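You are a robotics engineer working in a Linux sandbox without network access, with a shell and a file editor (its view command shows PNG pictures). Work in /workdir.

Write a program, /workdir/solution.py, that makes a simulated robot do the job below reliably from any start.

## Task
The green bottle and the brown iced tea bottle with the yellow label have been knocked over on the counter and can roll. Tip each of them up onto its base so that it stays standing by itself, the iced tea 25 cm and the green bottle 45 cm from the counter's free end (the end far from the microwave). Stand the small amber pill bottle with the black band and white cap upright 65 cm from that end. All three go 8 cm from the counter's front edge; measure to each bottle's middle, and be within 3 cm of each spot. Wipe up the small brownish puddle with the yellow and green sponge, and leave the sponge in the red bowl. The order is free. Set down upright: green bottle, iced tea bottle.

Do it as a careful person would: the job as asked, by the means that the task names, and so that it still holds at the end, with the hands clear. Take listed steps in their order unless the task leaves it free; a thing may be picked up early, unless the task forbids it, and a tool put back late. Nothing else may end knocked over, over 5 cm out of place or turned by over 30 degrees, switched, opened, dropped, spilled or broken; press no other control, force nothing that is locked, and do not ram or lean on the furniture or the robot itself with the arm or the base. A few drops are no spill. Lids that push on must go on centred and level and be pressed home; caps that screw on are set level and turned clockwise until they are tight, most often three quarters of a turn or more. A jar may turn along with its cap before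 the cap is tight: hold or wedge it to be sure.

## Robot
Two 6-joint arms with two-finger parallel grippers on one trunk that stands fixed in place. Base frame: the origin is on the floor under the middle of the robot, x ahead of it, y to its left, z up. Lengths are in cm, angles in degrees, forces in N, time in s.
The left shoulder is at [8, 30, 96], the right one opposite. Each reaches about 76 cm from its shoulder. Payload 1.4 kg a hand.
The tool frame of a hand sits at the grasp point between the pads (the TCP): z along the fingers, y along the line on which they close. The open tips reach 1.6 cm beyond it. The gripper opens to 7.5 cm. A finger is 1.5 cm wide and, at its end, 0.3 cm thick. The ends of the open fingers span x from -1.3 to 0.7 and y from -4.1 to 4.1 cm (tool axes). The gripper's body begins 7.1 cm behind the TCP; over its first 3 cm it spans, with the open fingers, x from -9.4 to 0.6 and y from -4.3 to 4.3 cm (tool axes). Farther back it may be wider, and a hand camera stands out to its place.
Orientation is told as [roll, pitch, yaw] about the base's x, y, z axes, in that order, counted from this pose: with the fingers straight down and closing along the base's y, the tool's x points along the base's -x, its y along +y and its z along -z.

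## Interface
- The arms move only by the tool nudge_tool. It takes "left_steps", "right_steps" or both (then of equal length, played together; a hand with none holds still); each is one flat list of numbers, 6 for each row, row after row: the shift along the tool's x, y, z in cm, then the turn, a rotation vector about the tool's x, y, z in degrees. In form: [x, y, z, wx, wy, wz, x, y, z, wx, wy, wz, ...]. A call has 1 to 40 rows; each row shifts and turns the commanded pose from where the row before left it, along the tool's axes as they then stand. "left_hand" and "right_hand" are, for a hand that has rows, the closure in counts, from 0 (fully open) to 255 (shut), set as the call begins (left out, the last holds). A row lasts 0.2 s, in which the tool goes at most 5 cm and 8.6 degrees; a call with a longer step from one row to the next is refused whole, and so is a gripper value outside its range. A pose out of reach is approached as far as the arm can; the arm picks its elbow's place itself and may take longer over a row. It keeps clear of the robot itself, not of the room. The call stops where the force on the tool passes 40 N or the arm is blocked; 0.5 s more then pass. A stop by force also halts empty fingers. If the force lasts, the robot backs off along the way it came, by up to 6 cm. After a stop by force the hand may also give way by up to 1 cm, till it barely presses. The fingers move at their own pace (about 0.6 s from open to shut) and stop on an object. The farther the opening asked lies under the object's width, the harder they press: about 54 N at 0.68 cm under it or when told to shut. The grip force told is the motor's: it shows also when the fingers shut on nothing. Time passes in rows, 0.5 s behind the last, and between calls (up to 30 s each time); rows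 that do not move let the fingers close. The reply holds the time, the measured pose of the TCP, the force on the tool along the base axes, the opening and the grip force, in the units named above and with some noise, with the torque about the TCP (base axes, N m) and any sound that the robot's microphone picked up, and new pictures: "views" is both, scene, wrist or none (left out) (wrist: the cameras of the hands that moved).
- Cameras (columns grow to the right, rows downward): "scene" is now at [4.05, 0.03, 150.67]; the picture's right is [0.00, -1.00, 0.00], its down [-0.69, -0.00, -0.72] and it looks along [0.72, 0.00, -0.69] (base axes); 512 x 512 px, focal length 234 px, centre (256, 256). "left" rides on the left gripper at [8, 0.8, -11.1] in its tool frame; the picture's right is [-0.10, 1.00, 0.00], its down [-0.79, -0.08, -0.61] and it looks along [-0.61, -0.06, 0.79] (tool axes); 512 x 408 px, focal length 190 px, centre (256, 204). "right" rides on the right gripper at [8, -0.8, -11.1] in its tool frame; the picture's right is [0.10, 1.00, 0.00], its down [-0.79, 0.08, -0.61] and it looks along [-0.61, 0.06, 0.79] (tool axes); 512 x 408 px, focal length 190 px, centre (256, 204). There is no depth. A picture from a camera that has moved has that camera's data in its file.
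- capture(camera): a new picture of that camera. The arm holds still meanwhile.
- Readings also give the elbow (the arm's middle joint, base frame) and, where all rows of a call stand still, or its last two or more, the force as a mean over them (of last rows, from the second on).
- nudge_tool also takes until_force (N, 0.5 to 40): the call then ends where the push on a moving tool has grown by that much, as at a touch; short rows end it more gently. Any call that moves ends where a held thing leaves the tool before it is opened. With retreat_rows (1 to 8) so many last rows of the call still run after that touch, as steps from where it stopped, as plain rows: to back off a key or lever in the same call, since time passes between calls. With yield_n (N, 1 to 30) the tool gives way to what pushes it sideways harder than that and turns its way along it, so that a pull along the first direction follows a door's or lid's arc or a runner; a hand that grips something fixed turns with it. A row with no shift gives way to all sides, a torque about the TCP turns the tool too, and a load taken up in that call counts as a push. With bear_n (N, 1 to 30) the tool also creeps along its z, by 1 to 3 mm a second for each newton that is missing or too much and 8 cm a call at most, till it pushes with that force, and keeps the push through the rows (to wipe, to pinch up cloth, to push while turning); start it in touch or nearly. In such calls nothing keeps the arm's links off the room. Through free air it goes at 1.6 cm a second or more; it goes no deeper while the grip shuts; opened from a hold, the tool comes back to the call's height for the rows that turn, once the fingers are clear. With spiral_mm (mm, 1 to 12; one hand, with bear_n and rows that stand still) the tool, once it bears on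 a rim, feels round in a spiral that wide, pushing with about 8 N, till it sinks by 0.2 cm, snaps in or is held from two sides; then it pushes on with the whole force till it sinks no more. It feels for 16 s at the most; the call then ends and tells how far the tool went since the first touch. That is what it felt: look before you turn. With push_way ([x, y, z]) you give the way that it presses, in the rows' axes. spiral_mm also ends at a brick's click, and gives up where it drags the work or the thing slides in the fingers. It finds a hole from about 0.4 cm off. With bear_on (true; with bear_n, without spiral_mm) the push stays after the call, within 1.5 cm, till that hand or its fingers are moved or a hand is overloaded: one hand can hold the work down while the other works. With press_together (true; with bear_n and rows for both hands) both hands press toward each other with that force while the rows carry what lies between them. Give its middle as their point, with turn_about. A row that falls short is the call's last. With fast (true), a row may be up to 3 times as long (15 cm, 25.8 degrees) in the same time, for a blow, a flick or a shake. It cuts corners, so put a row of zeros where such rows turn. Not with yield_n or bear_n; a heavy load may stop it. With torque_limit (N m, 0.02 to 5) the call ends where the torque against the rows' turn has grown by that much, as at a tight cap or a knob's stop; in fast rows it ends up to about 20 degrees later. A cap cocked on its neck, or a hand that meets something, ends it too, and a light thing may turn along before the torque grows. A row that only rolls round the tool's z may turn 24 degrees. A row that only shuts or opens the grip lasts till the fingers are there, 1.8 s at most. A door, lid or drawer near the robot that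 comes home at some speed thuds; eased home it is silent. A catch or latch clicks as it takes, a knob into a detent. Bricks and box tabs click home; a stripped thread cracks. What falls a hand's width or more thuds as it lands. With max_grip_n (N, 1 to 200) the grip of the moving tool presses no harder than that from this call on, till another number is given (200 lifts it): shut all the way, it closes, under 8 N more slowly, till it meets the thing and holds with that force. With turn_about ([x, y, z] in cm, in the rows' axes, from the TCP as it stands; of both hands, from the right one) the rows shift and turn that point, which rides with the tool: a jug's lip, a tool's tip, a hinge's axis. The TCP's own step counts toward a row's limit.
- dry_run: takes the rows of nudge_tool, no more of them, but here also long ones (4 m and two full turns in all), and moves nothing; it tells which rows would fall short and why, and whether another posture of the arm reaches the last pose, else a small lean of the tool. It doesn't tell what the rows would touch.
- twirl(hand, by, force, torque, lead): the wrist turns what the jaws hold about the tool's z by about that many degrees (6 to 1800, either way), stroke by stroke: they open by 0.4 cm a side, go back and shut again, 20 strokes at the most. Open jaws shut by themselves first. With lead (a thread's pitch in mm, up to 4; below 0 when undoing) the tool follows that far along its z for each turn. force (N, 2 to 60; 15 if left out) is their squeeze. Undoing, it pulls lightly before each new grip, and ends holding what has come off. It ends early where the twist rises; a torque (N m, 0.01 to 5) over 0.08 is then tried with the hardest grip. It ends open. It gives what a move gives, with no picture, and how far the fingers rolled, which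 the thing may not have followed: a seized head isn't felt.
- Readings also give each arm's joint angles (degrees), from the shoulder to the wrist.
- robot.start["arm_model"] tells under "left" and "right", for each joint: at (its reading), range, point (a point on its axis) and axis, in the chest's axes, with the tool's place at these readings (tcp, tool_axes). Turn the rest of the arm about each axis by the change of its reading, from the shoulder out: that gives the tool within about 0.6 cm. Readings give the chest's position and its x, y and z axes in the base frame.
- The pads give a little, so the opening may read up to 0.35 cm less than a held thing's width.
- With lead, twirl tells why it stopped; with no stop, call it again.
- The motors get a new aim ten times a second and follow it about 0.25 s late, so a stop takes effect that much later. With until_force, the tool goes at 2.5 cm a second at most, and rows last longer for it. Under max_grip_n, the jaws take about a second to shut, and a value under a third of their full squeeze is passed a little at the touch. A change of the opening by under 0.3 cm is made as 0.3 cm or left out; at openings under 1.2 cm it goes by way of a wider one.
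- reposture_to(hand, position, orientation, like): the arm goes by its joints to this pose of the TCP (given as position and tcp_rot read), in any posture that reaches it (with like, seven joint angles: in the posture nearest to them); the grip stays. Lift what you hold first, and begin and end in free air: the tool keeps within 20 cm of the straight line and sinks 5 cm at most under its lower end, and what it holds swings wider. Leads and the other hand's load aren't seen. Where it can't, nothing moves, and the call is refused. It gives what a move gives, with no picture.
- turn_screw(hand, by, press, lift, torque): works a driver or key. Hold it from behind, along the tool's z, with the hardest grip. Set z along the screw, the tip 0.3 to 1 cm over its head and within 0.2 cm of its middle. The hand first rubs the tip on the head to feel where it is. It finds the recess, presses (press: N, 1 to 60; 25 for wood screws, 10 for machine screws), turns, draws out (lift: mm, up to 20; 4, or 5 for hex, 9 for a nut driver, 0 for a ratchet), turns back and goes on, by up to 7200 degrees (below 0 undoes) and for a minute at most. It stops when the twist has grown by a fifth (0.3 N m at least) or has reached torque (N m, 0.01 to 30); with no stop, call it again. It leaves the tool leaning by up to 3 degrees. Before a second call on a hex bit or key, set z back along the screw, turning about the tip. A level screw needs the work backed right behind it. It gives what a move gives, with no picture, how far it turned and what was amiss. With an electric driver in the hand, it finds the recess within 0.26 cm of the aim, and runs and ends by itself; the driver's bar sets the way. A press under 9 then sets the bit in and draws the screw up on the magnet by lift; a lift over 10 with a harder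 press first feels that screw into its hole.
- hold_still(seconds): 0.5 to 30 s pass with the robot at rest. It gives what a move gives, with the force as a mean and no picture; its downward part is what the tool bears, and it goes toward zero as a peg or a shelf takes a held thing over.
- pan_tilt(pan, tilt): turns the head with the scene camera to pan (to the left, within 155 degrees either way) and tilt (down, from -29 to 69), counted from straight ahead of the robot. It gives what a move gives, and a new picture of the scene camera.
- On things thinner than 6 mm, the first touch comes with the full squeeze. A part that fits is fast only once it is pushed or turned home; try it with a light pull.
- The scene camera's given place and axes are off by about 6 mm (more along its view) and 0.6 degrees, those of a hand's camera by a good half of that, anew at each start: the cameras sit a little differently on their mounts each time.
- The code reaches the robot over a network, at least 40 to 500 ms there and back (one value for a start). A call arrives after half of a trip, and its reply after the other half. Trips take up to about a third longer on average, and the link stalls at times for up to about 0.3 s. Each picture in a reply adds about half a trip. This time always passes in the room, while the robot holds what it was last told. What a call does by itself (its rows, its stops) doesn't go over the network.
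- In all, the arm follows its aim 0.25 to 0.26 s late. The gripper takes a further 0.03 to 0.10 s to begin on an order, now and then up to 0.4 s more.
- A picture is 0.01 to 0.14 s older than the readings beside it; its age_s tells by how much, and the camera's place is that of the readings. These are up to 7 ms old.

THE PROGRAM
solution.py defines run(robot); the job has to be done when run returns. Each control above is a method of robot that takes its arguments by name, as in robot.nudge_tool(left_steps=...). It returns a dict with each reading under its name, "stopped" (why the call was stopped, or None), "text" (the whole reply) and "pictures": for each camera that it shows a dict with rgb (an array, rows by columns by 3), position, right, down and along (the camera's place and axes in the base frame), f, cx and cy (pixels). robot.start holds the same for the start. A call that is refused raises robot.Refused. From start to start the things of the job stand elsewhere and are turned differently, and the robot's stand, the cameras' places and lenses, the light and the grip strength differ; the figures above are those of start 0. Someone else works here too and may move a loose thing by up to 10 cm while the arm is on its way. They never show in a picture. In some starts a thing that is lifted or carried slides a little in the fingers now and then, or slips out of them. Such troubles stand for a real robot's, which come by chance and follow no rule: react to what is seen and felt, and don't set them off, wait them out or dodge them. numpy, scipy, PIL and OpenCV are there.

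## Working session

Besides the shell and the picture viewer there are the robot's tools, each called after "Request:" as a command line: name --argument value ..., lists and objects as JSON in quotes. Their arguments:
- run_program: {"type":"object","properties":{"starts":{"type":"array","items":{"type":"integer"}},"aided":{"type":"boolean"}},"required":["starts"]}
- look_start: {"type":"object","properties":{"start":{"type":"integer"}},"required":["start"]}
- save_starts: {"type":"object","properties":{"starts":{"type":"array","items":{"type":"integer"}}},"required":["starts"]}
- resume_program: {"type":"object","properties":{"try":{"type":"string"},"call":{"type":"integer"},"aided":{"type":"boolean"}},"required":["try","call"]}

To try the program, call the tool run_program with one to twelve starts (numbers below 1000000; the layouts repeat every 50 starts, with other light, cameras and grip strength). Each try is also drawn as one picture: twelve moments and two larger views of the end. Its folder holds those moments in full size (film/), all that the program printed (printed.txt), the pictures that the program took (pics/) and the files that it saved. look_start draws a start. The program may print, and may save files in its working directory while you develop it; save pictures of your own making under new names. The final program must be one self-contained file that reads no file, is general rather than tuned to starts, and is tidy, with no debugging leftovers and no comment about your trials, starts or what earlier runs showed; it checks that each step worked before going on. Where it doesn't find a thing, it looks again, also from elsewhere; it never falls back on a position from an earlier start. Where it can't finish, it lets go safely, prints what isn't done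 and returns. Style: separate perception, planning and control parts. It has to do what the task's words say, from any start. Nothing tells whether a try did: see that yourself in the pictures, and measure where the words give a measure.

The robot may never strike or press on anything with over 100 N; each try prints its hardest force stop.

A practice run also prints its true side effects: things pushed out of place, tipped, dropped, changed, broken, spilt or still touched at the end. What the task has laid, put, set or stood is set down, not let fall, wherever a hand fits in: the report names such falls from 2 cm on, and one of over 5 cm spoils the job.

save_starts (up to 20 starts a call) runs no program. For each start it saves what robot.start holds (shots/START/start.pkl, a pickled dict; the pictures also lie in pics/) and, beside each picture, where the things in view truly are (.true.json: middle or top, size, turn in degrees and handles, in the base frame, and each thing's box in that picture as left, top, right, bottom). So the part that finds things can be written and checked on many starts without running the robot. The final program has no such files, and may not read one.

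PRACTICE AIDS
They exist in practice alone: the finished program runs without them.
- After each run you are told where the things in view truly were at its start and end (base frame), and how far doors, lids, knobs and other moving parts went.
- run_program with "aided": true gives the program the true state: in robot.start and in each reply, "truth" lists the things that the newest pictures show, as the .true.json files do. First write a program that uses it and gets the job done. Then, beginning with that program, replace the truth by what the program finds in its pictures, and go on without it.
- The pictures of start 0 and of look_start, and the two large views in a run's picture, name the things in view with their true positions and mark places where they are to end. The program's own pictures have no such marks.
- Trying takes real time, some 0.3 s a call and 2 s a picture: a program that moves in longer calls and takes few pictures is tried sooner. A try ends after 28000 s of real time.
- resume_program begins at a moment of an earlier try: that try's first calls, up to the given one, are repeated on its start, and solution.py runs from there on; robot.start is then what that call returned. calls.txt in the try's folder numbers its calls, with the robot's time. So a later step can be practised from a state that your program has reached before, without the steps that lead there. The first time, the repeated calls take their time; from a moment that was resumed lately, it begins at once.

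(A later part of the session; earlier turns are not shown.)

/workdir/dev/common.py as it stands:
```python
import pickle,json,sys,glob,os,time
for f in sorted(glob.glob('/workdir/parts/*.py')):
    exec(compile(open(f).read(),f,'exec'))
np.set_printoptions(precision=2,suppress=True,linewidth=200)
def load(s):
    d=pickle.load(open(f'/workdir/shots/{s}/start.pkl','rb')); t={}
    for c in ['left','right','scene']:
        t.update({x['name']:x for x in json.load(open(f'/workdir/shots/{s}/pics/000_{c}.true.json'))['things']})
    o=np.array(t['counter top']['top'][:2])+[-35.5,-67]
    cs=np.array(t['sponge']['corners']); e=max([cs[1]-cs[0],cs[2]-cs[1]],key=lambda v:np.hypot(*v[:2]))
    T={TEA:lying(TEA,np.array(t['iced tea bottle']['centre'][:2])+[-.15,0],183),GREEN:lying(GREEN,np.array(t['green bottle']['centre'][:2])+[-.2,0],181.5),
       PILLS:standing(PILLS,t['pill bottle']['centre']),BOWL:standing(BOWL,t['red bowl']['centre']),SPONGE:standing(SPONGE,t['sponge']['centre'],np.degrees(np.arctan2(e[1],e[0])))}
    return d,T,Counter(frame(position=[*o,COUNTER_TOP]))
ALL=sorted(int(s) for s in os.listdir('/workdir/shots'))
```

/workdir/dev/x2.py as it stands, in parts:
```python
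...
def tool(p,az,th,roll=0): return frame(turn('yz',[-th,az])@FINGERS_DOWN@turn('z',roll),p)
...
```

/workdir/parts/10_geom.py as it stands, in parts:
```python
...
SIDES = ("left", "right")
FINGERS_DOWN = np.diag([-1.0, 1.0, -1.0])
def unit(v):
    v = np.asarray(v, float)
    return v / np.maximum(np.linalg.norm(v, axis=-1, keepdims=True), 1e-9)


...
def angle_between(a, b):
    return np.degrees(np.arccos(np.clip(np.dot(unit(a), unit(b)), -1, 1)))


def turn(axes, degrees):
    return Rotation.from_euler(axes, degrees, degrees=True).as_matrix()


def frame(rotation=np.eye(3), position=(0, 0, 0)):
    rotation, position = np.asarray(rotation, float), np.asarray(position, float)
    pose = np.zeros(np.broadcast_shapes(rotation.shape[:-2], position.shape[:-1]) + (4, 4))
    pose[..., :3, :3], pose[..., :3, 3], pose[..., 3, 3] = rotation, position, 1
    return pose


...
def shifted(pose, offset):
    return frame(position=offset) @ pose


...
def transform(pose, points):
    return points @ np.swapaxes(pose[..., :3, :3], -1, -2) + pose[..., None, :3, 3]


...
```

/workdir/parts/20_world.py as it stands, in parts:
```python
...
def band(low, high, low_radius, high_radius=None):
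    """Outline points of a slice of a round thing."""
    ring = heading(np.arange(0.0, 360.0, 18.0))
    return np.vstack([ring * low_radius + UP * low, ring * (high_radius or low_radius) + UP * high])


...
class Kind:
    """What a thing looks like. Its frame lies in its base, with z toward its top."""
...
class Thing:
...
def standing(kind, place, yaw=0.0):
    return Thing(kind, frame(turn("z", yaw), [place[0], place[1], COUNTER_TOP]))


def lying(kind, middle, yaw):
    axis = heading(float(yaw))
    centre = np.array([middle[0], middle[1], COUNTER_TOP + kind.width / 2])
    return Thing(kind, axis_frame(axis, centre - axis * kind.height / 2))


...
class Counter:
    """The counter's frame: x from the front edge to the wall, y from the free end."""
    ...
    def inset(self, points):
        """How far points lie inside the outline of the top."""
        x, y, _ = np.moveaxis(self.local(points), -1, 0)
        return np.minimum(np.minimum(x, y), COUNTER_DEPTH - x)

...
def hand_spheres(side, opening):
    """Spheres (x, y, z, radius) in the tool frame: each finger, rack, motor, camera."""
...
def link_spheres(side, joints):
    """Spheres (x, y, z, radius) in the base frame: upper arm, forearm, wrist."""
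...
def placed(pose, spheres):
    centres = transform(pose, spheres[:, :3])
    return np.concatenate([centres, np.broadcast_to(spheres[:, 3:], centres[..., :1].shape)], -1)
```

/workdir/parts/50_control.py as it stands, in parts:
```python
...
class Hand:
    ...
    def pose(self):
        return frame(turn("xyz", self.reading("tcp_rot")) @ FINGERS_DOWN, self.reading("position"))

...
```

View /workdir/view/a.png

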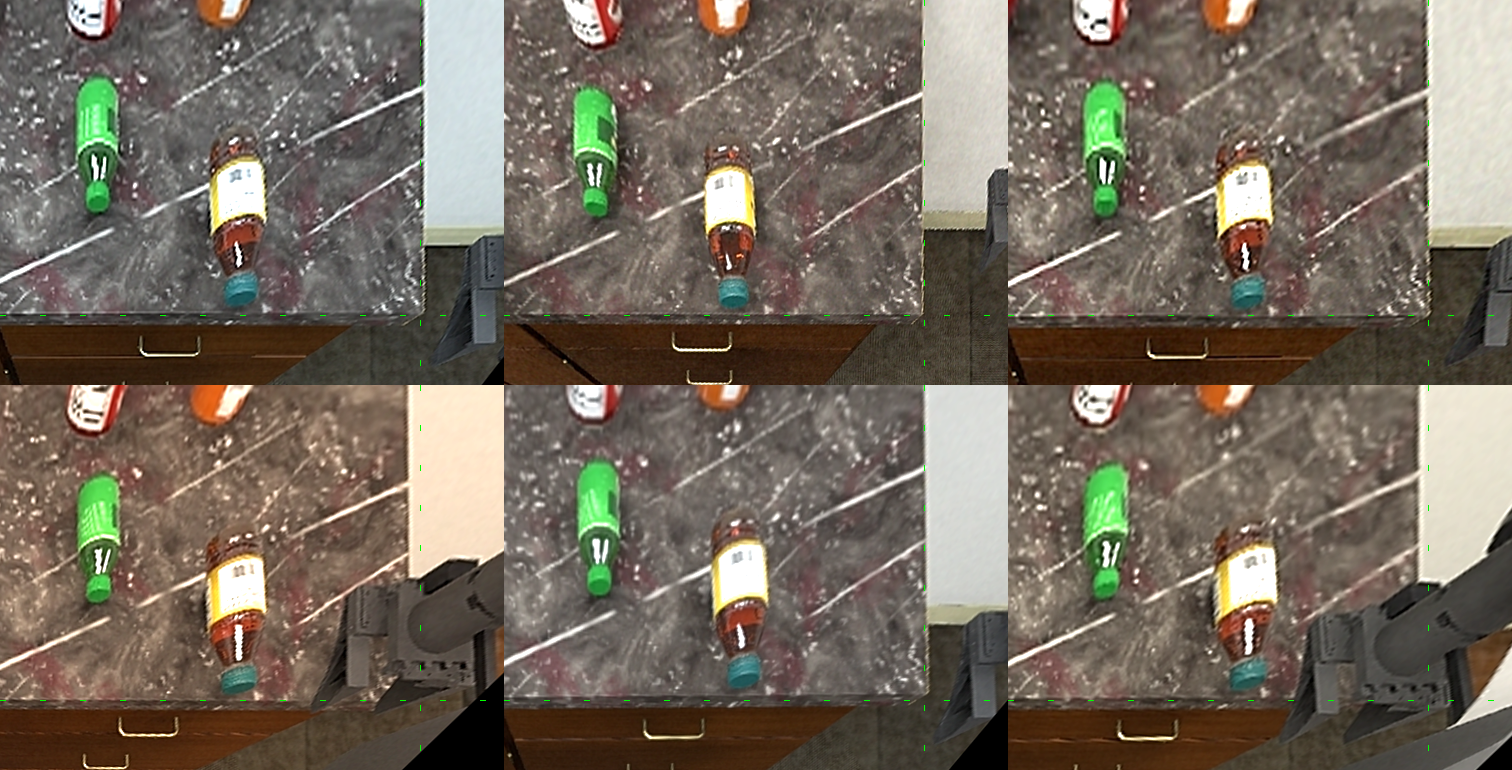

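```bash
cd /workdir; cat > parts/30_percept.py <<'E'

# ======================================================================================
# Perception
# ======================================================================================

COUNTER_COLOUR = np.array([1.10, 0.98, 0.91], np.float32)
SLAB_THICKNESS = 3.0
BALL = unit([p for p in product((-1, 0, 1), repeat=3) if any(p)])


def ramp(value, low, high):
    """Rises from 0 at low to 1 at high (falls if high is the smaller)."""
    return np.clip((value - low) / (high - low), 0, 1)


def between(value, low, high, soft):
    return ramp(value, low - soft, low + soft) * ramp(value, high + soft, high - soft)


COLOURS = {
    "green": lambda h, s, v: between(h, 88, 155, 8) * ramp(s, 0.14, 0.32) * ramp(v, 0.3, 0.5),
    "scourer": lambda h, s, v: between(h, 95, 162, 10) * ramp(s, 0.10, 0.24) * ramp(v, 0.4, 0.6),
    "teal": lambda h, s, v: between(h, 158, 205, 8) * ramp(s, 0.12, 0.34) * ramp(v, 0.35, 0.55),
    "yellow": lambda h, s, v: between(h, 37, 75, 6) * ramp(s, 0.25, 0.42) * ramp(v, 0.6, 0.9),
    "amber": lambda h, s, v: between(h, 12, 45, 5) * ramp(s, 0.40, 0.60) * ramp(v, 0.4, 0.6),
    "brown": lambda h, s, v: between(h, 0, 30, 5) * ramp(s, 0.30, 0.50),
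    "red": lambda h, s, v: between(h, -16, 7, 4) * ramp(s, 0.42, 0.66) * ramp(v, 0.5, 0.8),
    "white": lambda h, s, v: ramp(s, 0.35, 0.22) * ramp(v, 1.4, 2.1),
    "black": lambda h, s, v: ramp(v, 0.70, 0.42),
    "vivid": lambda h, s, v: ramp(s, 0.42, 0.58),
}
MIXTURES = {"label": ("yellow", "white"), "pills": ("amber", "white"), "foreign": ("vivid", "white")}


def grid(x_range, y_range, per_cm, height=COUNTER_TOP):
    """Points of a level raster; rows run along x, columns along y."""
    x, y = np.meshgrid(np.arange(*x_range, 1 / per_cm), np.arange(*y_range, 1 / per_cm), indexing="ij")
    return np.stack([x, y, np.full_like(x, height)], -1)


def camera_pose(picture):
    axes = np.stack([picture["right"], picture["down"], picture["along"]], 1)
    return frame(Rotation.from_matrix(axes).as_matrix(), picture["position"])


class View:
    """A picture, its camera's pose, and which of its pixels the robot may cover."""

    def __init__(self, picture, pose, robot_parts, counter=None):
        self.pose, self.focal = pose, picture["f"]
        self.centre = np.array([picture["cx"], picture["cy"]]) - 0.5
        self.rgb = np.asarray(picture["rgb"], np.float32)
        self.size = np.array(self.rgb.shape[1::-1])
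        self.free = 1 - self.mask([(s[:, None, :3] + 1.08 * s[:, None, 3:] * BALL).reshape(-1, 3)
                                   for s in robot_parts], grow=2)
        self.rgb = self.rgb * (COUNTER_COLOUR / self.counter_colour(counter))
        hue, saturation, value = cv2.split(cv2.cvtColor(self.rgb, cv2.COLOR_RGB2HSV))
        self.hsv = (hue + 60) % 360 - 60, saturation, value
        self.maps = {}

    def counter_colour(self, counter):
        if counter is None:
            points = grid((42, 85), (-15, 40), 1)
        else:
            points = grid((20, 100), (-75, 90), 1)
            points = points[counter.inset(points) > 2]
        points = points.reshape(1, -1, 3)
        seen = self.sample(self.free, points) > 0.99
        colours = self.sample(self.rgb, points)[seen] if seen.sum() > 50 else self.rgb.reshape(-1, 3)
        return np.maximum(np.median(colours, 0), 5).astype(np.float32)

    def project(self, points):
        local = (points - self.pose[:3, 3]) @ self.pose[:3, :3]
        return self.centre + self.focal * local[..., :2] / np.maximum(local[..., 2:], 0.3)

    def rays(self, pixels):
        flat = (np.asarray(pixels, float) - self.centre) / self.focal
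        return np.concatenate([flat, np.ones_like(flat[..., :1])], -1) @ self.pose[:3, :3].T

    def hit(self, pixels, height=COUNTER_TOP):
        """Where the pixels' rays meet a level plane."""
        rays = self.rays(pixels)
        return self.pose[:3, 3] + rays * (height - self.pose[2, 3]) / np.minimum(rays[..., 2:], -1e-3)

    def sample(self, image, points):
        pixels = np.clip(self.project(points), -10, 2000).astype(np.float32)
        return cv2.remap(image, pixels[..., 0], pixels[..., 1], cv2.INTER_LINEAR)

    def outline(self, points):
        return cv2.convexHull(self.project(points).astype(np.float32))[:, 0]

    def mask(self, point_sets, grow=0):
        mask = np.zeros(self.size[::-1], np.uint8)
        for points in point_sets:
            if ((points - self.pose[:3, 3]) @ self.pose[:3, 2]).max() > 0.3:
                cv2.fillConvexPoly(mask, np.round(self.outline(points)).astype(np.int32), 1)
        return cv2.dilate(mask, np.ones((2 * grow + 1,) * 2, np.uint8)).astype(np.float32)

    def clear_of(self, things, grow=2):
        """Pixels that show neither the robot nor these things."""
        return self.free * (1 - self.mask([transform(t.pose, points) for t in things
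                                           for _, points in t.kind.parts], grow))

    def colour(self, name):
        """How much each pixel looks like a colour, from 0 to 1."""
        if name not in self.maps:
            self.maps[name] = (np.minimum(sum(self.colour(part) for part in MIXTURES[name]), 1)
                               if name in MIXTURES else COLOURS[name](*self.hsv).astype(np.float32))
        return self.maps[name]


# ---- the counter and the puddle ----------------------------------------------------------

def steps_along_rows(image, valid, width):
    """For each row that has one, the place of a clear fall from about 1 to about 0."""
    kernel = np.repeat([[1.0, -1.0]], width, 1) / width
    fall = cv2.filter2D(image, -1, kernel) * (cv2.blur(valid, (2 * width + 1, 1)) > 0.99)
    rows = np.flatnonzero(fall.max(1) > 0.7)
    return rows, fall.argmax(1)[rows]


def robust_line(u, v):
    """Slope, offset and supporters of the gently sloped line v(u) that most points lie on."""
    best = np.zeros(len(u), bool)
    for slope in np.arange(-0.15, 0.151, 0.01):
        offsets = v - slope * u
        near = np.abs(offsets[:, None] - offsets) < 0.5
        if near.size and near.sum(1).max() > best.sum():
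            best = near[near.sum(1).argmax()]
    return (*np.polyfit(u[best], v[best], 1), best) if best.sum() >= 24 else None


def find_counter(view):
    """The front edge is where the cabinet's wood ends, the free end where the wall does."""
    points = np.swapaxes(grid((15, 55), (-70, 80), 4, COUNTER_TOP - SLAB_THICKNESS), 0, 1)
    wood = view.sample(view.colour("brown"), points)
    front = points[steps_along_rows(wood, view.sample(view.free, points), 6)]
    points = grid((30, 90), (-100, 0), 4)
    wall = view.sample(view.colour("white"), points)
    end = points[steps_along_rows(wall, view.sample(view.free, points), 16)]
    front_line, end_line = robust_line(front[:, 1], front[:, 0]), robust_line(end[:, 0], end[:, 1])
    if front_line is None or end_line is None:
        return None
    slope, offset, _ = front_line
    end = end[end_line[2]].mean(0) - [0, 0.125, 0]
    y = (end[1] + slope * (end[0] - offset)) / (1 + slope**2)
    return Counter(frame(turn("z", -np.degrees(np.arctan(slope))), [offset + slope * y, y, COUNTER_TOP]))


def brown_tint(view, points, per_cm, things):
    """How much yellower than the bare marble each raster point is; 0 where it is hidden."""
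    seen = view.sample(view.clear_of(things), points) > 0.99
    seen &= cv2.erode(np.uint8(view.sample(view.colour("vivid"), points) < 0.5), np.ones((3, 3))) > 0
    weight = cv2.GaussianBlur(np.float32(seen), (0, 0), 0.6 * per_cm)
    rgb = cv2.GaussianBlur(view.sample(view.rgb, points) * seen[..., None], (0, 0), 0.6 * per_cm)
    tint = np.log((rgb[..., 1] + 0.05 * weight + 1e-6) / (rgb[..., 2] + 0.05 * weight + 1e-6))
    if not seen.any():
        return np.zeros_like(tint), seen
    return np.where(seen, tint - np.median(tint[seen]), 0), seen


def find_puddle(view, counter, things):
    """Points on the counter that the largest brownish patch covers."""
    points = transform(counter.pose, grid((1, 56), (2, 125), 3, 0.0).reshape(-1, 3))
    points = points.reshape(165, -1, 3)
    tint, _ = brown_tint(view, points, 3, things)
    count, labels = cv2.connectedComponents(np.uint8(tint > 0.055))
    cores = [np.sum((labels == n) & (tint > 0.09)) for n in range(1, count)]
    if not cores or max(cores) < 8 * 3**2:
        return None
    return points[labels == 1 + np.argmax(cores)]


# ---- things ------------------------------------------------------------------------------

class Window:
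    """Compares a thing's coloured outline with the part of a view around it."""

    def __init__(self, view, thing, margin=2.5, others=()):
        self.view, self.kind = view, thing.kind
        points = transform(thing.pose, np.vstack([points for _, points in thing.kind.parts]))
        self.per_cm = view.focal / max(np.linalg.norm(thing.middle - view.pose[:3, 3]), 10)
        pixels = view.project(points)
        low = np.clip(pixels.min(0) - margin * self.per_cm, 0, view.size - 8).astype(int)
        high = np.clip(pixels.max(0) + margin * self.per_cm, low + 8, view.size).astype(int)
        self.stride = int(np.ceil(np.sqrt(np.prod(high - low) / 5000)))
        rows, columns = (slice(low[i], high[i], self.stride) for i in (1, 0))
        self.pixels = np.mgrid[rows, columns][::-1].reshape(2, -1).T.astype(np.float32)

        def cut(image):
            size = self.stride | 1
            return cv2.blur(image, (size, size))[rows, columns].ravel()

        self.weight = cut(view.clear_of(others, 0) if others else view.free)
        self.seen = {colour: cut(view.colour(colour)) for colour, _ in thing.kind.parts if colour}

    def outside(self, pose):
        """For each part, from the farthest on: its colour and each pixel's distance from it."""
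        eye = (self.view.pose[:3, 3] - pose[:3, 3]) @ pose[:3, 2]
        for colour, points in sorted(self.kind.parts, key=lambda p: -abs(p[1][:, 2].mean() - eye)):
            corners = self.view.outline(transform(pose, points))
            edges = np.roll(corners, -1, 0) - corners
            normals = np.float32(unit(edges[:, ::-1] * [1, -1]))
            yield colour, (normals @ self.pixels.T - (normals * corners).sum(1)[:, None]).max(0)

    def painted(self, pose, softness=1.0):
        paint = {colour: 0.0 for colour in self.seen}
        for colour, distance in self.outside(pose):
            cover = np.clip(0.5 - (distance - 0.3) / (1.5 * softness * self.stride), 0, 1)
            for name in paint:
                paint[name] = np.maximum(paint[name], cover) if name == colour else paint[name] * (1 - cover)
        return paint

    def misfit(self, pose, softness):
        return np.concatenate([self.weight * (paint - self.seen[colour])
                               for colour, paint in self.painted(pose, softness).items()])

    def match(self, pose):
        """About 1 if each colour fills its part and stays out of the surroundings."""
        distance = np.min([distance for _, distance in self.outside(pose)], 0) / self.per_cm
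        around = self.weight * (distance > 0.4) * (distance < 1.4)
        scores, sizes = [], []
        for colour, paint in self.painted(pose).items():
            area = (paint * self.weight).sum()
            scores.append((paint * self.weight * self.seen[colour]).sum() / (area + 1)
                          - 1.5 * (around * self.seen[colour]).sum() / (around.sum() + 1))
            sizes.append(min(area * (self.stride / self.per_cm) ** 2 / 4, 1))
        return np.dot(scores, sizes) / max(sum(sizes), 1)


RESTING = np.array([3.0, 3.0, 0.0, 0.0, 0.0, 30.0])


def refine(views, thing, freedom=RESTING, axes=np.eye(3), pivot=None, others=()):
    """Fit a thing's pose to views. Freedom: the likely shifts and turns along the given axes."""
    pivot = thing.middle if pivot is None else pivot
    free = np.flatnonzero(freedom)

    def moved(values):
        change = np.zeros(6)
        change[free] = values * np.where(free < 3, 1, 8)
        twist = Rotation.from_rotvec(axes @ change[3:], degrees=True).as_matrix()
        return frame(twist, pivot - twist @ pivot + axes @ change[:3]) @ thing.pose

    spread = freedom[free] / np.where(free < 3, 1, 8)
    values = np.zeros(len(free))
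    for softness, margin in ((3.0, 4.0), (1.0, 1.8)):
        windows = [Window(view, Thing(thing.kind, moved(values)), margin, others) for view in views]

        def residuals(v):
            return np.concatenate([w.misfit(moved(v), softness) for w in windows] + [2 * v / spread])

        def slopes(v):
            here = residuals(v)
            return np.stack([(residuals(v + 0.03 * step) - here) / 0.03 for step in np.eye(len(v))], 1)

        values = least_squares(residuals, values, slopes, method="lm", max_nfev=14, xtol=1e-3).x
    return Thing(thing.kind, moved(values)), [w.match(moved(values)) for w in windows]


def resting_guesses(view, kind, pixel):
    """Ways in which a thing could rest so that its marker part shows at this pixel."""
    marker = kind.parts[kind.marker][1].mean(0)
    guesses = [standing(kind, (0, 0), yaw) for yaw in (range(0, 180, 30) if kind is SPONGE else [0])]
    if kind in BOTTLES:
        guesses += [lying(kind, (0, 0), yaw) for yaw in range(0, 360, 20)]
    for guess in guesses:
        centre = transform(guess.pose, marker[None])[0]
        yield Thing(kind, shifted(guess.pose, view.hit(pixel, centre[2]) - centre))


def blobs(view, mask, counter, least_area):
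    """Pixels of each patch of the mask that is over the counter and large enough (cm2)."""
    count, labels, stats, centres = cv2.connectedComponentsWithStats(np.uint8(mask))
    for n in range(1, count):
        place = view.hit(centres[n], COUNTER_TOP + 5)
        area = stats[n, cv2.CC_STAT_AREA] * (np.linalg.norm(place - view.pose[:3, 3]) / view.focal) ** 2
        if area > least_area and counter.inset(place) > -6 and counter.local(place)[1] < 135:
            yield np.argwhere(labels == n)[:, ::-1]


def find_thing(view, counter, kind, others=()):
    """The best match for a kind of thing that rests on the counter, and how good it is."""
    marked = view.colour(kind.parts[kind.marker][0]) * view.clear_of(others, 0) > 0.5
    marked = cv2.morphologyEx(np.uint8(marked), cv2.MORPH_OPEN, np.ones((4, 4)))
    rough = [(Window(view, guess, others=others).match(guess.pose), guess)
             for pixels in blobs(view, marked, counter, 4.0)
             for guess in resting_guesses(view, kind, pixels.mean(0))
             if counter.inset(guess.middle) > 0]
    rough.sort(key=lambda pair: -pair[0])
    chosen = rough[:3] + [pair for pair in rough[3:] if pair[1].upright][:1]
    fits = [refine([view], guess, others=others) for _, guess in chosen]
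    thing, (match,) = max(fits, key=lambda fit: fit[1], default=(None, [0.0]))
    return thing, match


def find_clutter(view, counter, things):
    """Upright cylinders around whatever else stands on the counter."""
    odd = cv2.morphologyEx(np.uint8(view.colour("foreign") * view.clear_of(things, 3) > 0.5),
                           cv2.MORPH_CLOSE, np.ones((3, 3)))
    top = grid((0, COUNTER_DEPTH + 1), (0, 141), 1 / 4, 0.0).reshape(-1, 3)
    odd = cv2.morphologyEx(odd * np.uint8(view.mask([transform(counter.pose, top + [1, 1, 0])])),
                           cv2.MORPH_OPEN, np.ones((7, 7)))
    clutter = []
    for pixels in blobs(view, odd, counter, 12.0):
        eye = view.pose[:3, 3]
        ground = (view.hit(pixels) - eye)[:, :2]
        away = unit(ground.mean(0))
        near, far = (ground @ away).min(), (ground @ away).max()
        radius = np.clip(np.ptp(ground @ [-away[1], away[0]]) / 2, 3, 6)
        height = np.clip((eye[2] - COUNTER_TOP) * (1 - (near + 2 * radius) / far) + 4, 8, 28)
        kind = Kind("something else", ((None, band(0, height, radius)),), ((0, height, None, radius),), 0)
        clutter.append(standing(kind, eye[:2] + away * (near + radius)))
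    return clutter


# ---- where a hand's camera really is -----------------------------------------------------

def marble(view, points, counter, things):
    """The counter's pattern on a raster of 4 points a cm, and where it is in sight."""
    seen = (view.sample(view.clear_of(things, 3), points) > 0.99) & (counter.inset(points) > 0.5)
    grey = np.log(view.rgb.mean(2) + 0.1)
    fine = cv2.resize(points.astype(np.float32), None, fx=2, fy=2, interpolation=cv2.INTER_LINEAR)
    grey = cv2.resize(view.sample(grey, fine), points.shape[1::-1], interpolation=cv2.INTER_AREA)

    def smooth(sigma):
        weight = cv2.GaussianBlur(np.float32(seen), (0, 0), sigma)
        return cv2.GaussianBlur(grey * seen, (0, 0), sigma) / np.maximum(weight, 1e-3)

    return np.float32(np.tanh((smooth(1.2) - smooth(7.0)) / 0.15) * seen), seen


def pattern_matches(wrist, scene, counter, things, search):
    """Pixels of the wrist view and the places on the counter that the scene view gives them."""
    half, reach = 12, int(4 * search)
    eye = wrist.pose[:3, 3]
    middle = eye + 14 * wrist.pose[:3, 2]
    points = grid((middle[0] - 30, middle[0] + 30), (middle[1] - 30, middle[1] + 30), 4)
    (near, near_seen), (far, far_seen) = (marble(v, points, counter, things) for v in (wrist, scene))
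    near_seen &= unit(points - eye)[..., 2] < -0.3
    pixels, places = [], []
    starts = range(half + reach, len(points) - half - reach, 10)
    for i, j in product(starts, starts):
        patch = np.s_[i - half:i + half + 1, j - half:j + half + 1]
        if near_seen[patch].mean() < 0.8 or far_seen[patch].mean() < 0.7:
            continue
        area = far[i - half - reach:i + half + reach + 1, j - half - reach:j + half + reach + 1]
        scores = cv2.matchTemplate(area, near[patch], cv2.TM_CCOEFF_NORMED)
        a, b = np.unravel_index(scores.argmax(), scores.shape)
        if scores[a, b] < 0.5 or min(a, b) == 0 or max(a, b) == 2 * reach:
            continue
        peak = [(s[0] - s[2]) / (2 * (s[0] - 2 * s[1] + s[2]) - 1e-9)
                for s in (scores[a - 1:a + 2, b], scores[a, b - 1:b + 2])]
        pixels.append(wrist.project(points[i, j]))
        places.append(points[i, j] + np.array([a - reach + peak[0], b - reach + peak[1], 0]) / 4)
    return np.reshape(pixels, (-1, 2)), np.reshape(places, (-1, 3))


def locate_hand(wrist, tool, scene, counter, things):
    """Move a wrist view to where its pattern fits the scene view; the tool's pose, or None."""
    expected, pivot = wrist.pose, tool[:3, 3]
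    spread = np.array([0.8, 0.8, 0.8, 4.0, 4.0, 4.0])

    def correction(change):
        twist = Rotation.from_rotvec(change[3:], degrees=True).as_matrix()
        return frame(twist, pivot - twist @ pivot + change[:3])

    change, agreeing = np.zeros(6), 0
    for search in (4.5, 3.0, 1.5, 1.0):
        pixels, places = pattern_matches(wrist, scene, counter, things, search)

        def gaps(c):
            wrist.pose = correction(c) @ expected
            return np.linalg.norm(wrist.hit(pixels) - places, axis=1)

        def residuals(c, tolerance):
            wrist.pose = correction(c) @ expected
            gap = (wrist.hit(pixels) - places)[:, :2]
            size = (gap**2).sum(1, keepdims=True) / tolerance**2 + 1e-9
            return np.concatenate([(gap / 0.3 * np.sqrt(np.log1p(size) / size)).ravel(), c / spread])

        for tolerance in (search / 3, search / 5):
            change = least_squares(residuals, change, args=(tolerance,), max_nfev=30).x
        agreeing = np.sum(gaps(change) < 0.3)
    wrist.agreeing = agreeing, len(pixels)
    if agreeing < 12 or np.any(np.abs(change) > 3.5 * spread):
        wrist.pose = expected
        return None
    return correction(change) @ tool

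E
cat >> dev/common.py <<'E'
def robot_parts(r,sides=SIDES,links=True):
    parts=[]
    for s in sides:
        T=frame(turn('xyz',r[s+'_tcp_rot'])@FINGERS_DOWN,r[s+'_position'])
        g=hand_spheres(s,r[s+'_grip_width'])
        parts+=[placed(T,x) for x in (g if links else g[:-1])]
        if links: parts+=link_spheres(s,np.delete(r[s+'_joint angles'],2))
    return parts
def draw(view,things,k=1,gain=90):
    im=np.clip(view.rgb*gain,0,255); im[...,2]+=40*(1-view.free); im=np.clip(im,0,255).astype('u1')
    im=cv2.resize(im,None,fx=k,fy=k,interpolation=cv2.INTER_CUBIC)
    for t in things:
        for c,p in t.kind.parts:
            o=(view.outline(transform(t.pose,p))+.5)*k-.5
            cv2.polylines(im,[(np.clip(o,-3000,3000)*16).astype('i4')],True,(255,0,255),1,cv2.LINE_AA,4)
    return im
E
cat > dev/t_scene.py <<'E'
from common import *
for s in ALL[int(sys.argv[1])::int(sys.argv[2])]:
    d,T,C=load(s); p=d['pictures']['scene']; t0=time.time()
    v=View(p,camera_pose(p),robot_parts(d)); c=find_counter(v)
    if c is None: print(s,'no counter'); c=C
    out='%4d corner %s yaw %.1f'%(s,c.pose[:2,3]-C.pose[:2,3],np.degrees(c.pose[1,0])); F=[]
    for k in KINDS:
        t,m=find_thing(v,c,k)
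        if t is None: out+=' | none'; continue
        e=c.local(t.middle)-C.local(T[k].middle); a=angle_between(t.axis,T[k].axis) if k is not SPONGE else 90-abs(90-angle_between(t.pose[:3,0],T[k].pose[:3,0]))
        out+=' | %s %.2f %5.1f %5.1f %3.0f'%(k.name[:4],m,e[0],e[1],a)
        if m>.4: F.append(t)
    cl=find_clutter(v,c,F); pd=find_puddle(v,c,F+cl)
    print(out,'| cl',len(cl),'pud',None if pd is None else (c.local(pd.mean(0))[:2].round(1).tolist(),len(pd)//9),'%.1fs'%(time.time()-t0),flush=True)
    cv2.imwrite(f'view/s{s}.png',draw(v,F+cl,2)[300:800,:,::-1])
E
export OMP_NUM_THREADS=1; python3 dev/t_scene.py 0 2
```

```text
   0 corner [ 0.29 -0.51] yaw 0.1 | gree 0.88  -0.4   0.3   0 | iced 0.74  -0.6   0.1   1 | pill 0.83   0.1   0.5   0 | spon 0.29  10.4 -56.6   3 | red  0.86   0.0   0.3   0 | cl 2 pud None 2.5s
   2 corner [-0.13  0.27] yaw -0.0 | gree 0.86  -1.1  -0.9   0 | iced 0.68  -0.9  -0.7   1 | pill 0.80  -1.1  -1.6   0 | spon 0.34   8.4 -53.5  74 | red  0.76  -1.2  -1.8   0 | cl 4 pud None 2.6s
   4 corner [ 0.42 -0.02] yaw 0.2 | gree 0.89  -0.7   0.1   0 | iced 0.67  -0.7  -0.1   1 | pill 0.80  -0.3  -0.0   0 | spon 0.85  -0.4  -0.1   0 | red  0.84  -0.5  -0.1   0 | cl 2 pud ([24.5, 90.0], 55) 3.0s
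   6 corner [0.13 0.57] yaw 0.2 | gree 0.87  -0.7  -0.4   0 | iced 0.70  -0.8  -0.3   0 | pill 0.77  -0.7  -0.7   0 | spon 0.30   9.4 -31.2  37 | red  0.73  -1.0  -0.8   0 | cl 2 pud None 2.5s
   8 corner [-0.79  1.58] yaw -0.8 | gree 0.88  -0.8  -1.1   1 | iced 0.64  -0.9  -1.0   1 | pill 0.78  -0.4  -1.2   0 | spon 0.30  18.0 -45.5  28 | red  0.82  -0.9  -1.4   0 | cl 2 pud None 2.5s
  10 corner [0.54 1.93] yaw 0.5 | gree 0.85  -1.2  -1.4   1 | iced 0.65  -1.2  -1.1   0 | pill 0.73  -1.0  -2.2   0 | spon 0.35  15.0 -39.4  71 | red  0.76  -1.6  -2.1   0 | cl 2 pud ([5.5, 86.2], 11) 2.8s
  12 corner [-0.46  0.81] yaw -0.5 | gree 0.86  -0.6  -0.6   1 | iced 0.69  -0.8  -0.7   1 | pill 0.79  -0.3  -0.7   0 | spon 0.26  12.0 -48.0  23 | red  0.82  -0.6  -0.8   0 | cl 2 pud ([27.8, 89.2], 22) 2.8s
  14 corner [-0.04  0.05] yaw 0.1 | gree 0.87  -0.5  -0.2   0 | iced 0.72  -0.7  -0.3   0 | pill 0.83  -0.2  -0.2   0 | spon 0.82  -0.4  -0.2   0 | red  0.84  -0.6  -0.4   0 | cl 3 pud ([24.8, 90.1], 62) 3.5s
  16 corner [ 0.88 -0.37] yaw 0.4 | gree 0.86  -0.5   0.4   0 | iced 0.70  -0.7   0.2   0 | pill 0.78  -0.2   0.6   0 | spon 0.30  15.6 -49.9  51 | red  0.85  -0.4   0.2   0 | cl 3 pud None 2.7s
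  18 corner [ 1.35 -0.99] yaw -0.5 | gree 0.90  -0.4   0.2   0 | iced 0.72  -0.7  -0.1   1 | pill 0.84   0.2   0.5   0 | spon 0.24  11.2 -44.7  53 | red  0.87   0.2   0.2   0 | cl 2 pud ([26.5, 90.8], 50) 3.6s
  20 corner [-0.04 -0.11] yaw -0.0 | gree 0.88  -0.8  -0.4   0 | iced 0.72  -0.8  -0.4   1 | pill 0.79  -0.5  -0.6   0 | spon 0.31  19.6 -54.7  74 | red  0.82  -0.8  -0.8   0 | cl 2 pud ([27.0, 88.5], 14) 3.0s
  22 corner [ 0.22 -0.08] yaw -0.1 | gree 0.89  -0.3   0.2   1 | iced 0.70  -0.7  -0.0   1 | pill 0.80   0.2   0.6   0 | spon 0.31  15.5 -47.5  17 | red  0.88   0.5   0.6   0 | cl 2 pud ([27.5, 90.8], 22) 2.6s
  24 corner [0.33 1.25] yaw 0.0 | gree 0.62 -13.2  40.3  90 | iced 0.64  -0.9  -0.9   1 | pill 0.76  -0.5  -1.3   0 | spon 0.88  -0.3  -1.4   0 | red  0.72  -0.7  -1.5   0 | cl 4 pud ([24.7, 88.8], 59) 3.1s
  26 corner [-0.8   0.45] yaw -0.1 | gree 0.72 -12.5  37.9 157 | iced 0.69  -0.8  -0.6   1 | pill 0.77  -0.6  -1.0   0 | spon 0.84  -0.3  -1.0   1 | red  0.73  -0.6  -1.3   0 | cl 3 pud ([21.6, 45.7], 41) 3.3s
  28 corner [1.68 1.32] yaw -0.1 | gree 0.87 -14.3  37.3 111 | iced 0.66  -1.0  -0.5   1 | pill 0.77  -0.3  -0.4   0 | spon 0.77  -0.4  -0.5   1 | red  0.82  -0.1  -0.5   0 | cl 3 pud ([21.0, 46.2], 32) 3.0s
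  30 corner [0.23 0.37] yaw 0.0 | gree 0.69  -4.6  -0.2  90 | iced 0.68  -0.7  -0.2   0 | pill 0.75  -0.1   0.3   0 | spon 0.87  -0.1   0.2   0 | red  0.83  -0.2   0.0   0 | cl 2 pud None 2.7s
  32 corner [-0.16  1.98] yaw -0.3 | gree 0.89  -1.1  -1.6   1 | iced 0.63  -0.9  -1.4   1 | pill 0.80  -0.8  -2.2   0 | spon 0.84  -0.4  -2.3   0 | red  0.82  -1.6  -2.2   0 | cl 2 pud ([24.0, 87.8], 58) 3.1s
  34 corner [-1.18  0.61] yaw -0.3 | gree 0.86  -0.3   0.2   1 | iced 0.69  -0.6  -0.3   1 | pill 0.83   0.4   0.7   0 | spon 0.83  -0.0   0.8   2 | red  0.85   0.2   0.4   0 | cl 2 pud ([25.0, 91.1], 59) 2.9s
  36 corner [0.31 0.13] yaw 0.6 | gree 0.83  -1.0  -0.8   1 | iced 0.66  -0.9  -0.7   0 | pill 0.79  -4.0   4.0  90 | spon 0.36  11.6 -50.9  84 | red  0.78  -1.6  -1.6   0 | cl 5 pud None 2.7s
  38 corner [1.05 2.42] yaw -0.6 | gree 0.87  -0.5  -0.7   1 | iced 0.71  -1.0  -0.8   1 | pill 0.79  -0.1  -0.7   0 | spon 0.37  20.2 -44.6  53 | red  0.86   0.1  -0.6   0 | cl 2 pud ([27.2, 89.7], 25) 2.9s
  40 corner [ 0.56 -1.07] yaw -0.6 | gree 0.70  -5.1   0.7  90 | iced 0.71  -0.7   0.2   1 | pill 0.78  -0.2   0.4   0 | spon 0.80  -0.2   0.2   1 | red  0.86  -0.1   0.2   0 | cl 2 pud ([26.8, 89.9], 35) 2.7s
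  42 corner [-0.98  1.13] yaw -0.1 | gree 0.87  -0.8  -0.7   0 | iced 0.72  -0.7  -0.8   1 | pill 0.80  -0.5  -1.0   0 | spon 0.30  17.1 -53.6  18 | red  0.83  -1.2  -1.2   0 | cl 2 pud ([25.5, 88.3], 32) 2.7s
  44 corner [-0.36  0.14] yaw -0.4 | gree 0.89 -13.6  58.1  93 | iced 0.68  -0.8  -0.3   1 | pill 0.78  -0.1  -0.1   0 | spon 0.74   0.0  -1.1  81 | red  0.70  -0.1  -0.5   0 | cl 3 pud ([24.5, 90.0], 58) 2.9s
  46 corner [-0.11  1.27] yaw -0.2 | gree 0.64   0.1  -0.6 180 | iced 0.64  -0.9  -0.7   1 | pill 0.81  -0.4  -1.0   0 | spon 0.84  -0.3  -1.0   0 | red  0.83  -0.8  -1.0   0 | cl 2 pud ([24.4, 89.2], 57) 2.6s
  48 corner [-0.77  0.87] yaw 0.1 | gree 0.88  -0.7  -0.5   1 | iced 0.65  -0.7  -0.6   1 | pill 0.78  -0.3  -0.7   0 | spon 0.86  -0.3  -0.6   0 | red  0.82  -0.6  -0.9   0 | cl 2 pud ([24.4, 89.5], 58) 2.5s
  50 corner [0.91 0.8 ] yaw 0.6 | gree 0.89  -0.8  -0.4   0 | iced 0.71  -0.8  -0.3   0 | pill 0.79  -0.7  -0.8   0 | spon 0.26   9.4 -57.4   3 | red  0.83  -1.0  -0.9   0 | cl 2 pud None 2.4s
 104 corner [-0.23 -2.41] yaw 0.0 | gree 0.89  -0.5   1.2   1 | iced 0.64  -0.5   0.8   1 | pill 0.80  -0.3   1.3   0 | spon 0.84  -0.4   1.2   0 | red  0.84  -0.4   1.1   0 | cl 2 pud ([24.4, 91.2], 55) 2.8s
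1000 corner [1.16 0.26] yaw 0.2 | gree 0.85  -0.5  -0.0   0 | iced 0.69  -0.9  -0.1   0 | pill 0.78  -0.1   0.0   0 | spon 0.35  11.4 -57.0   2 | red  0.83  -0.2  -0.2   0 | cl 3 pud None 2.6s
```

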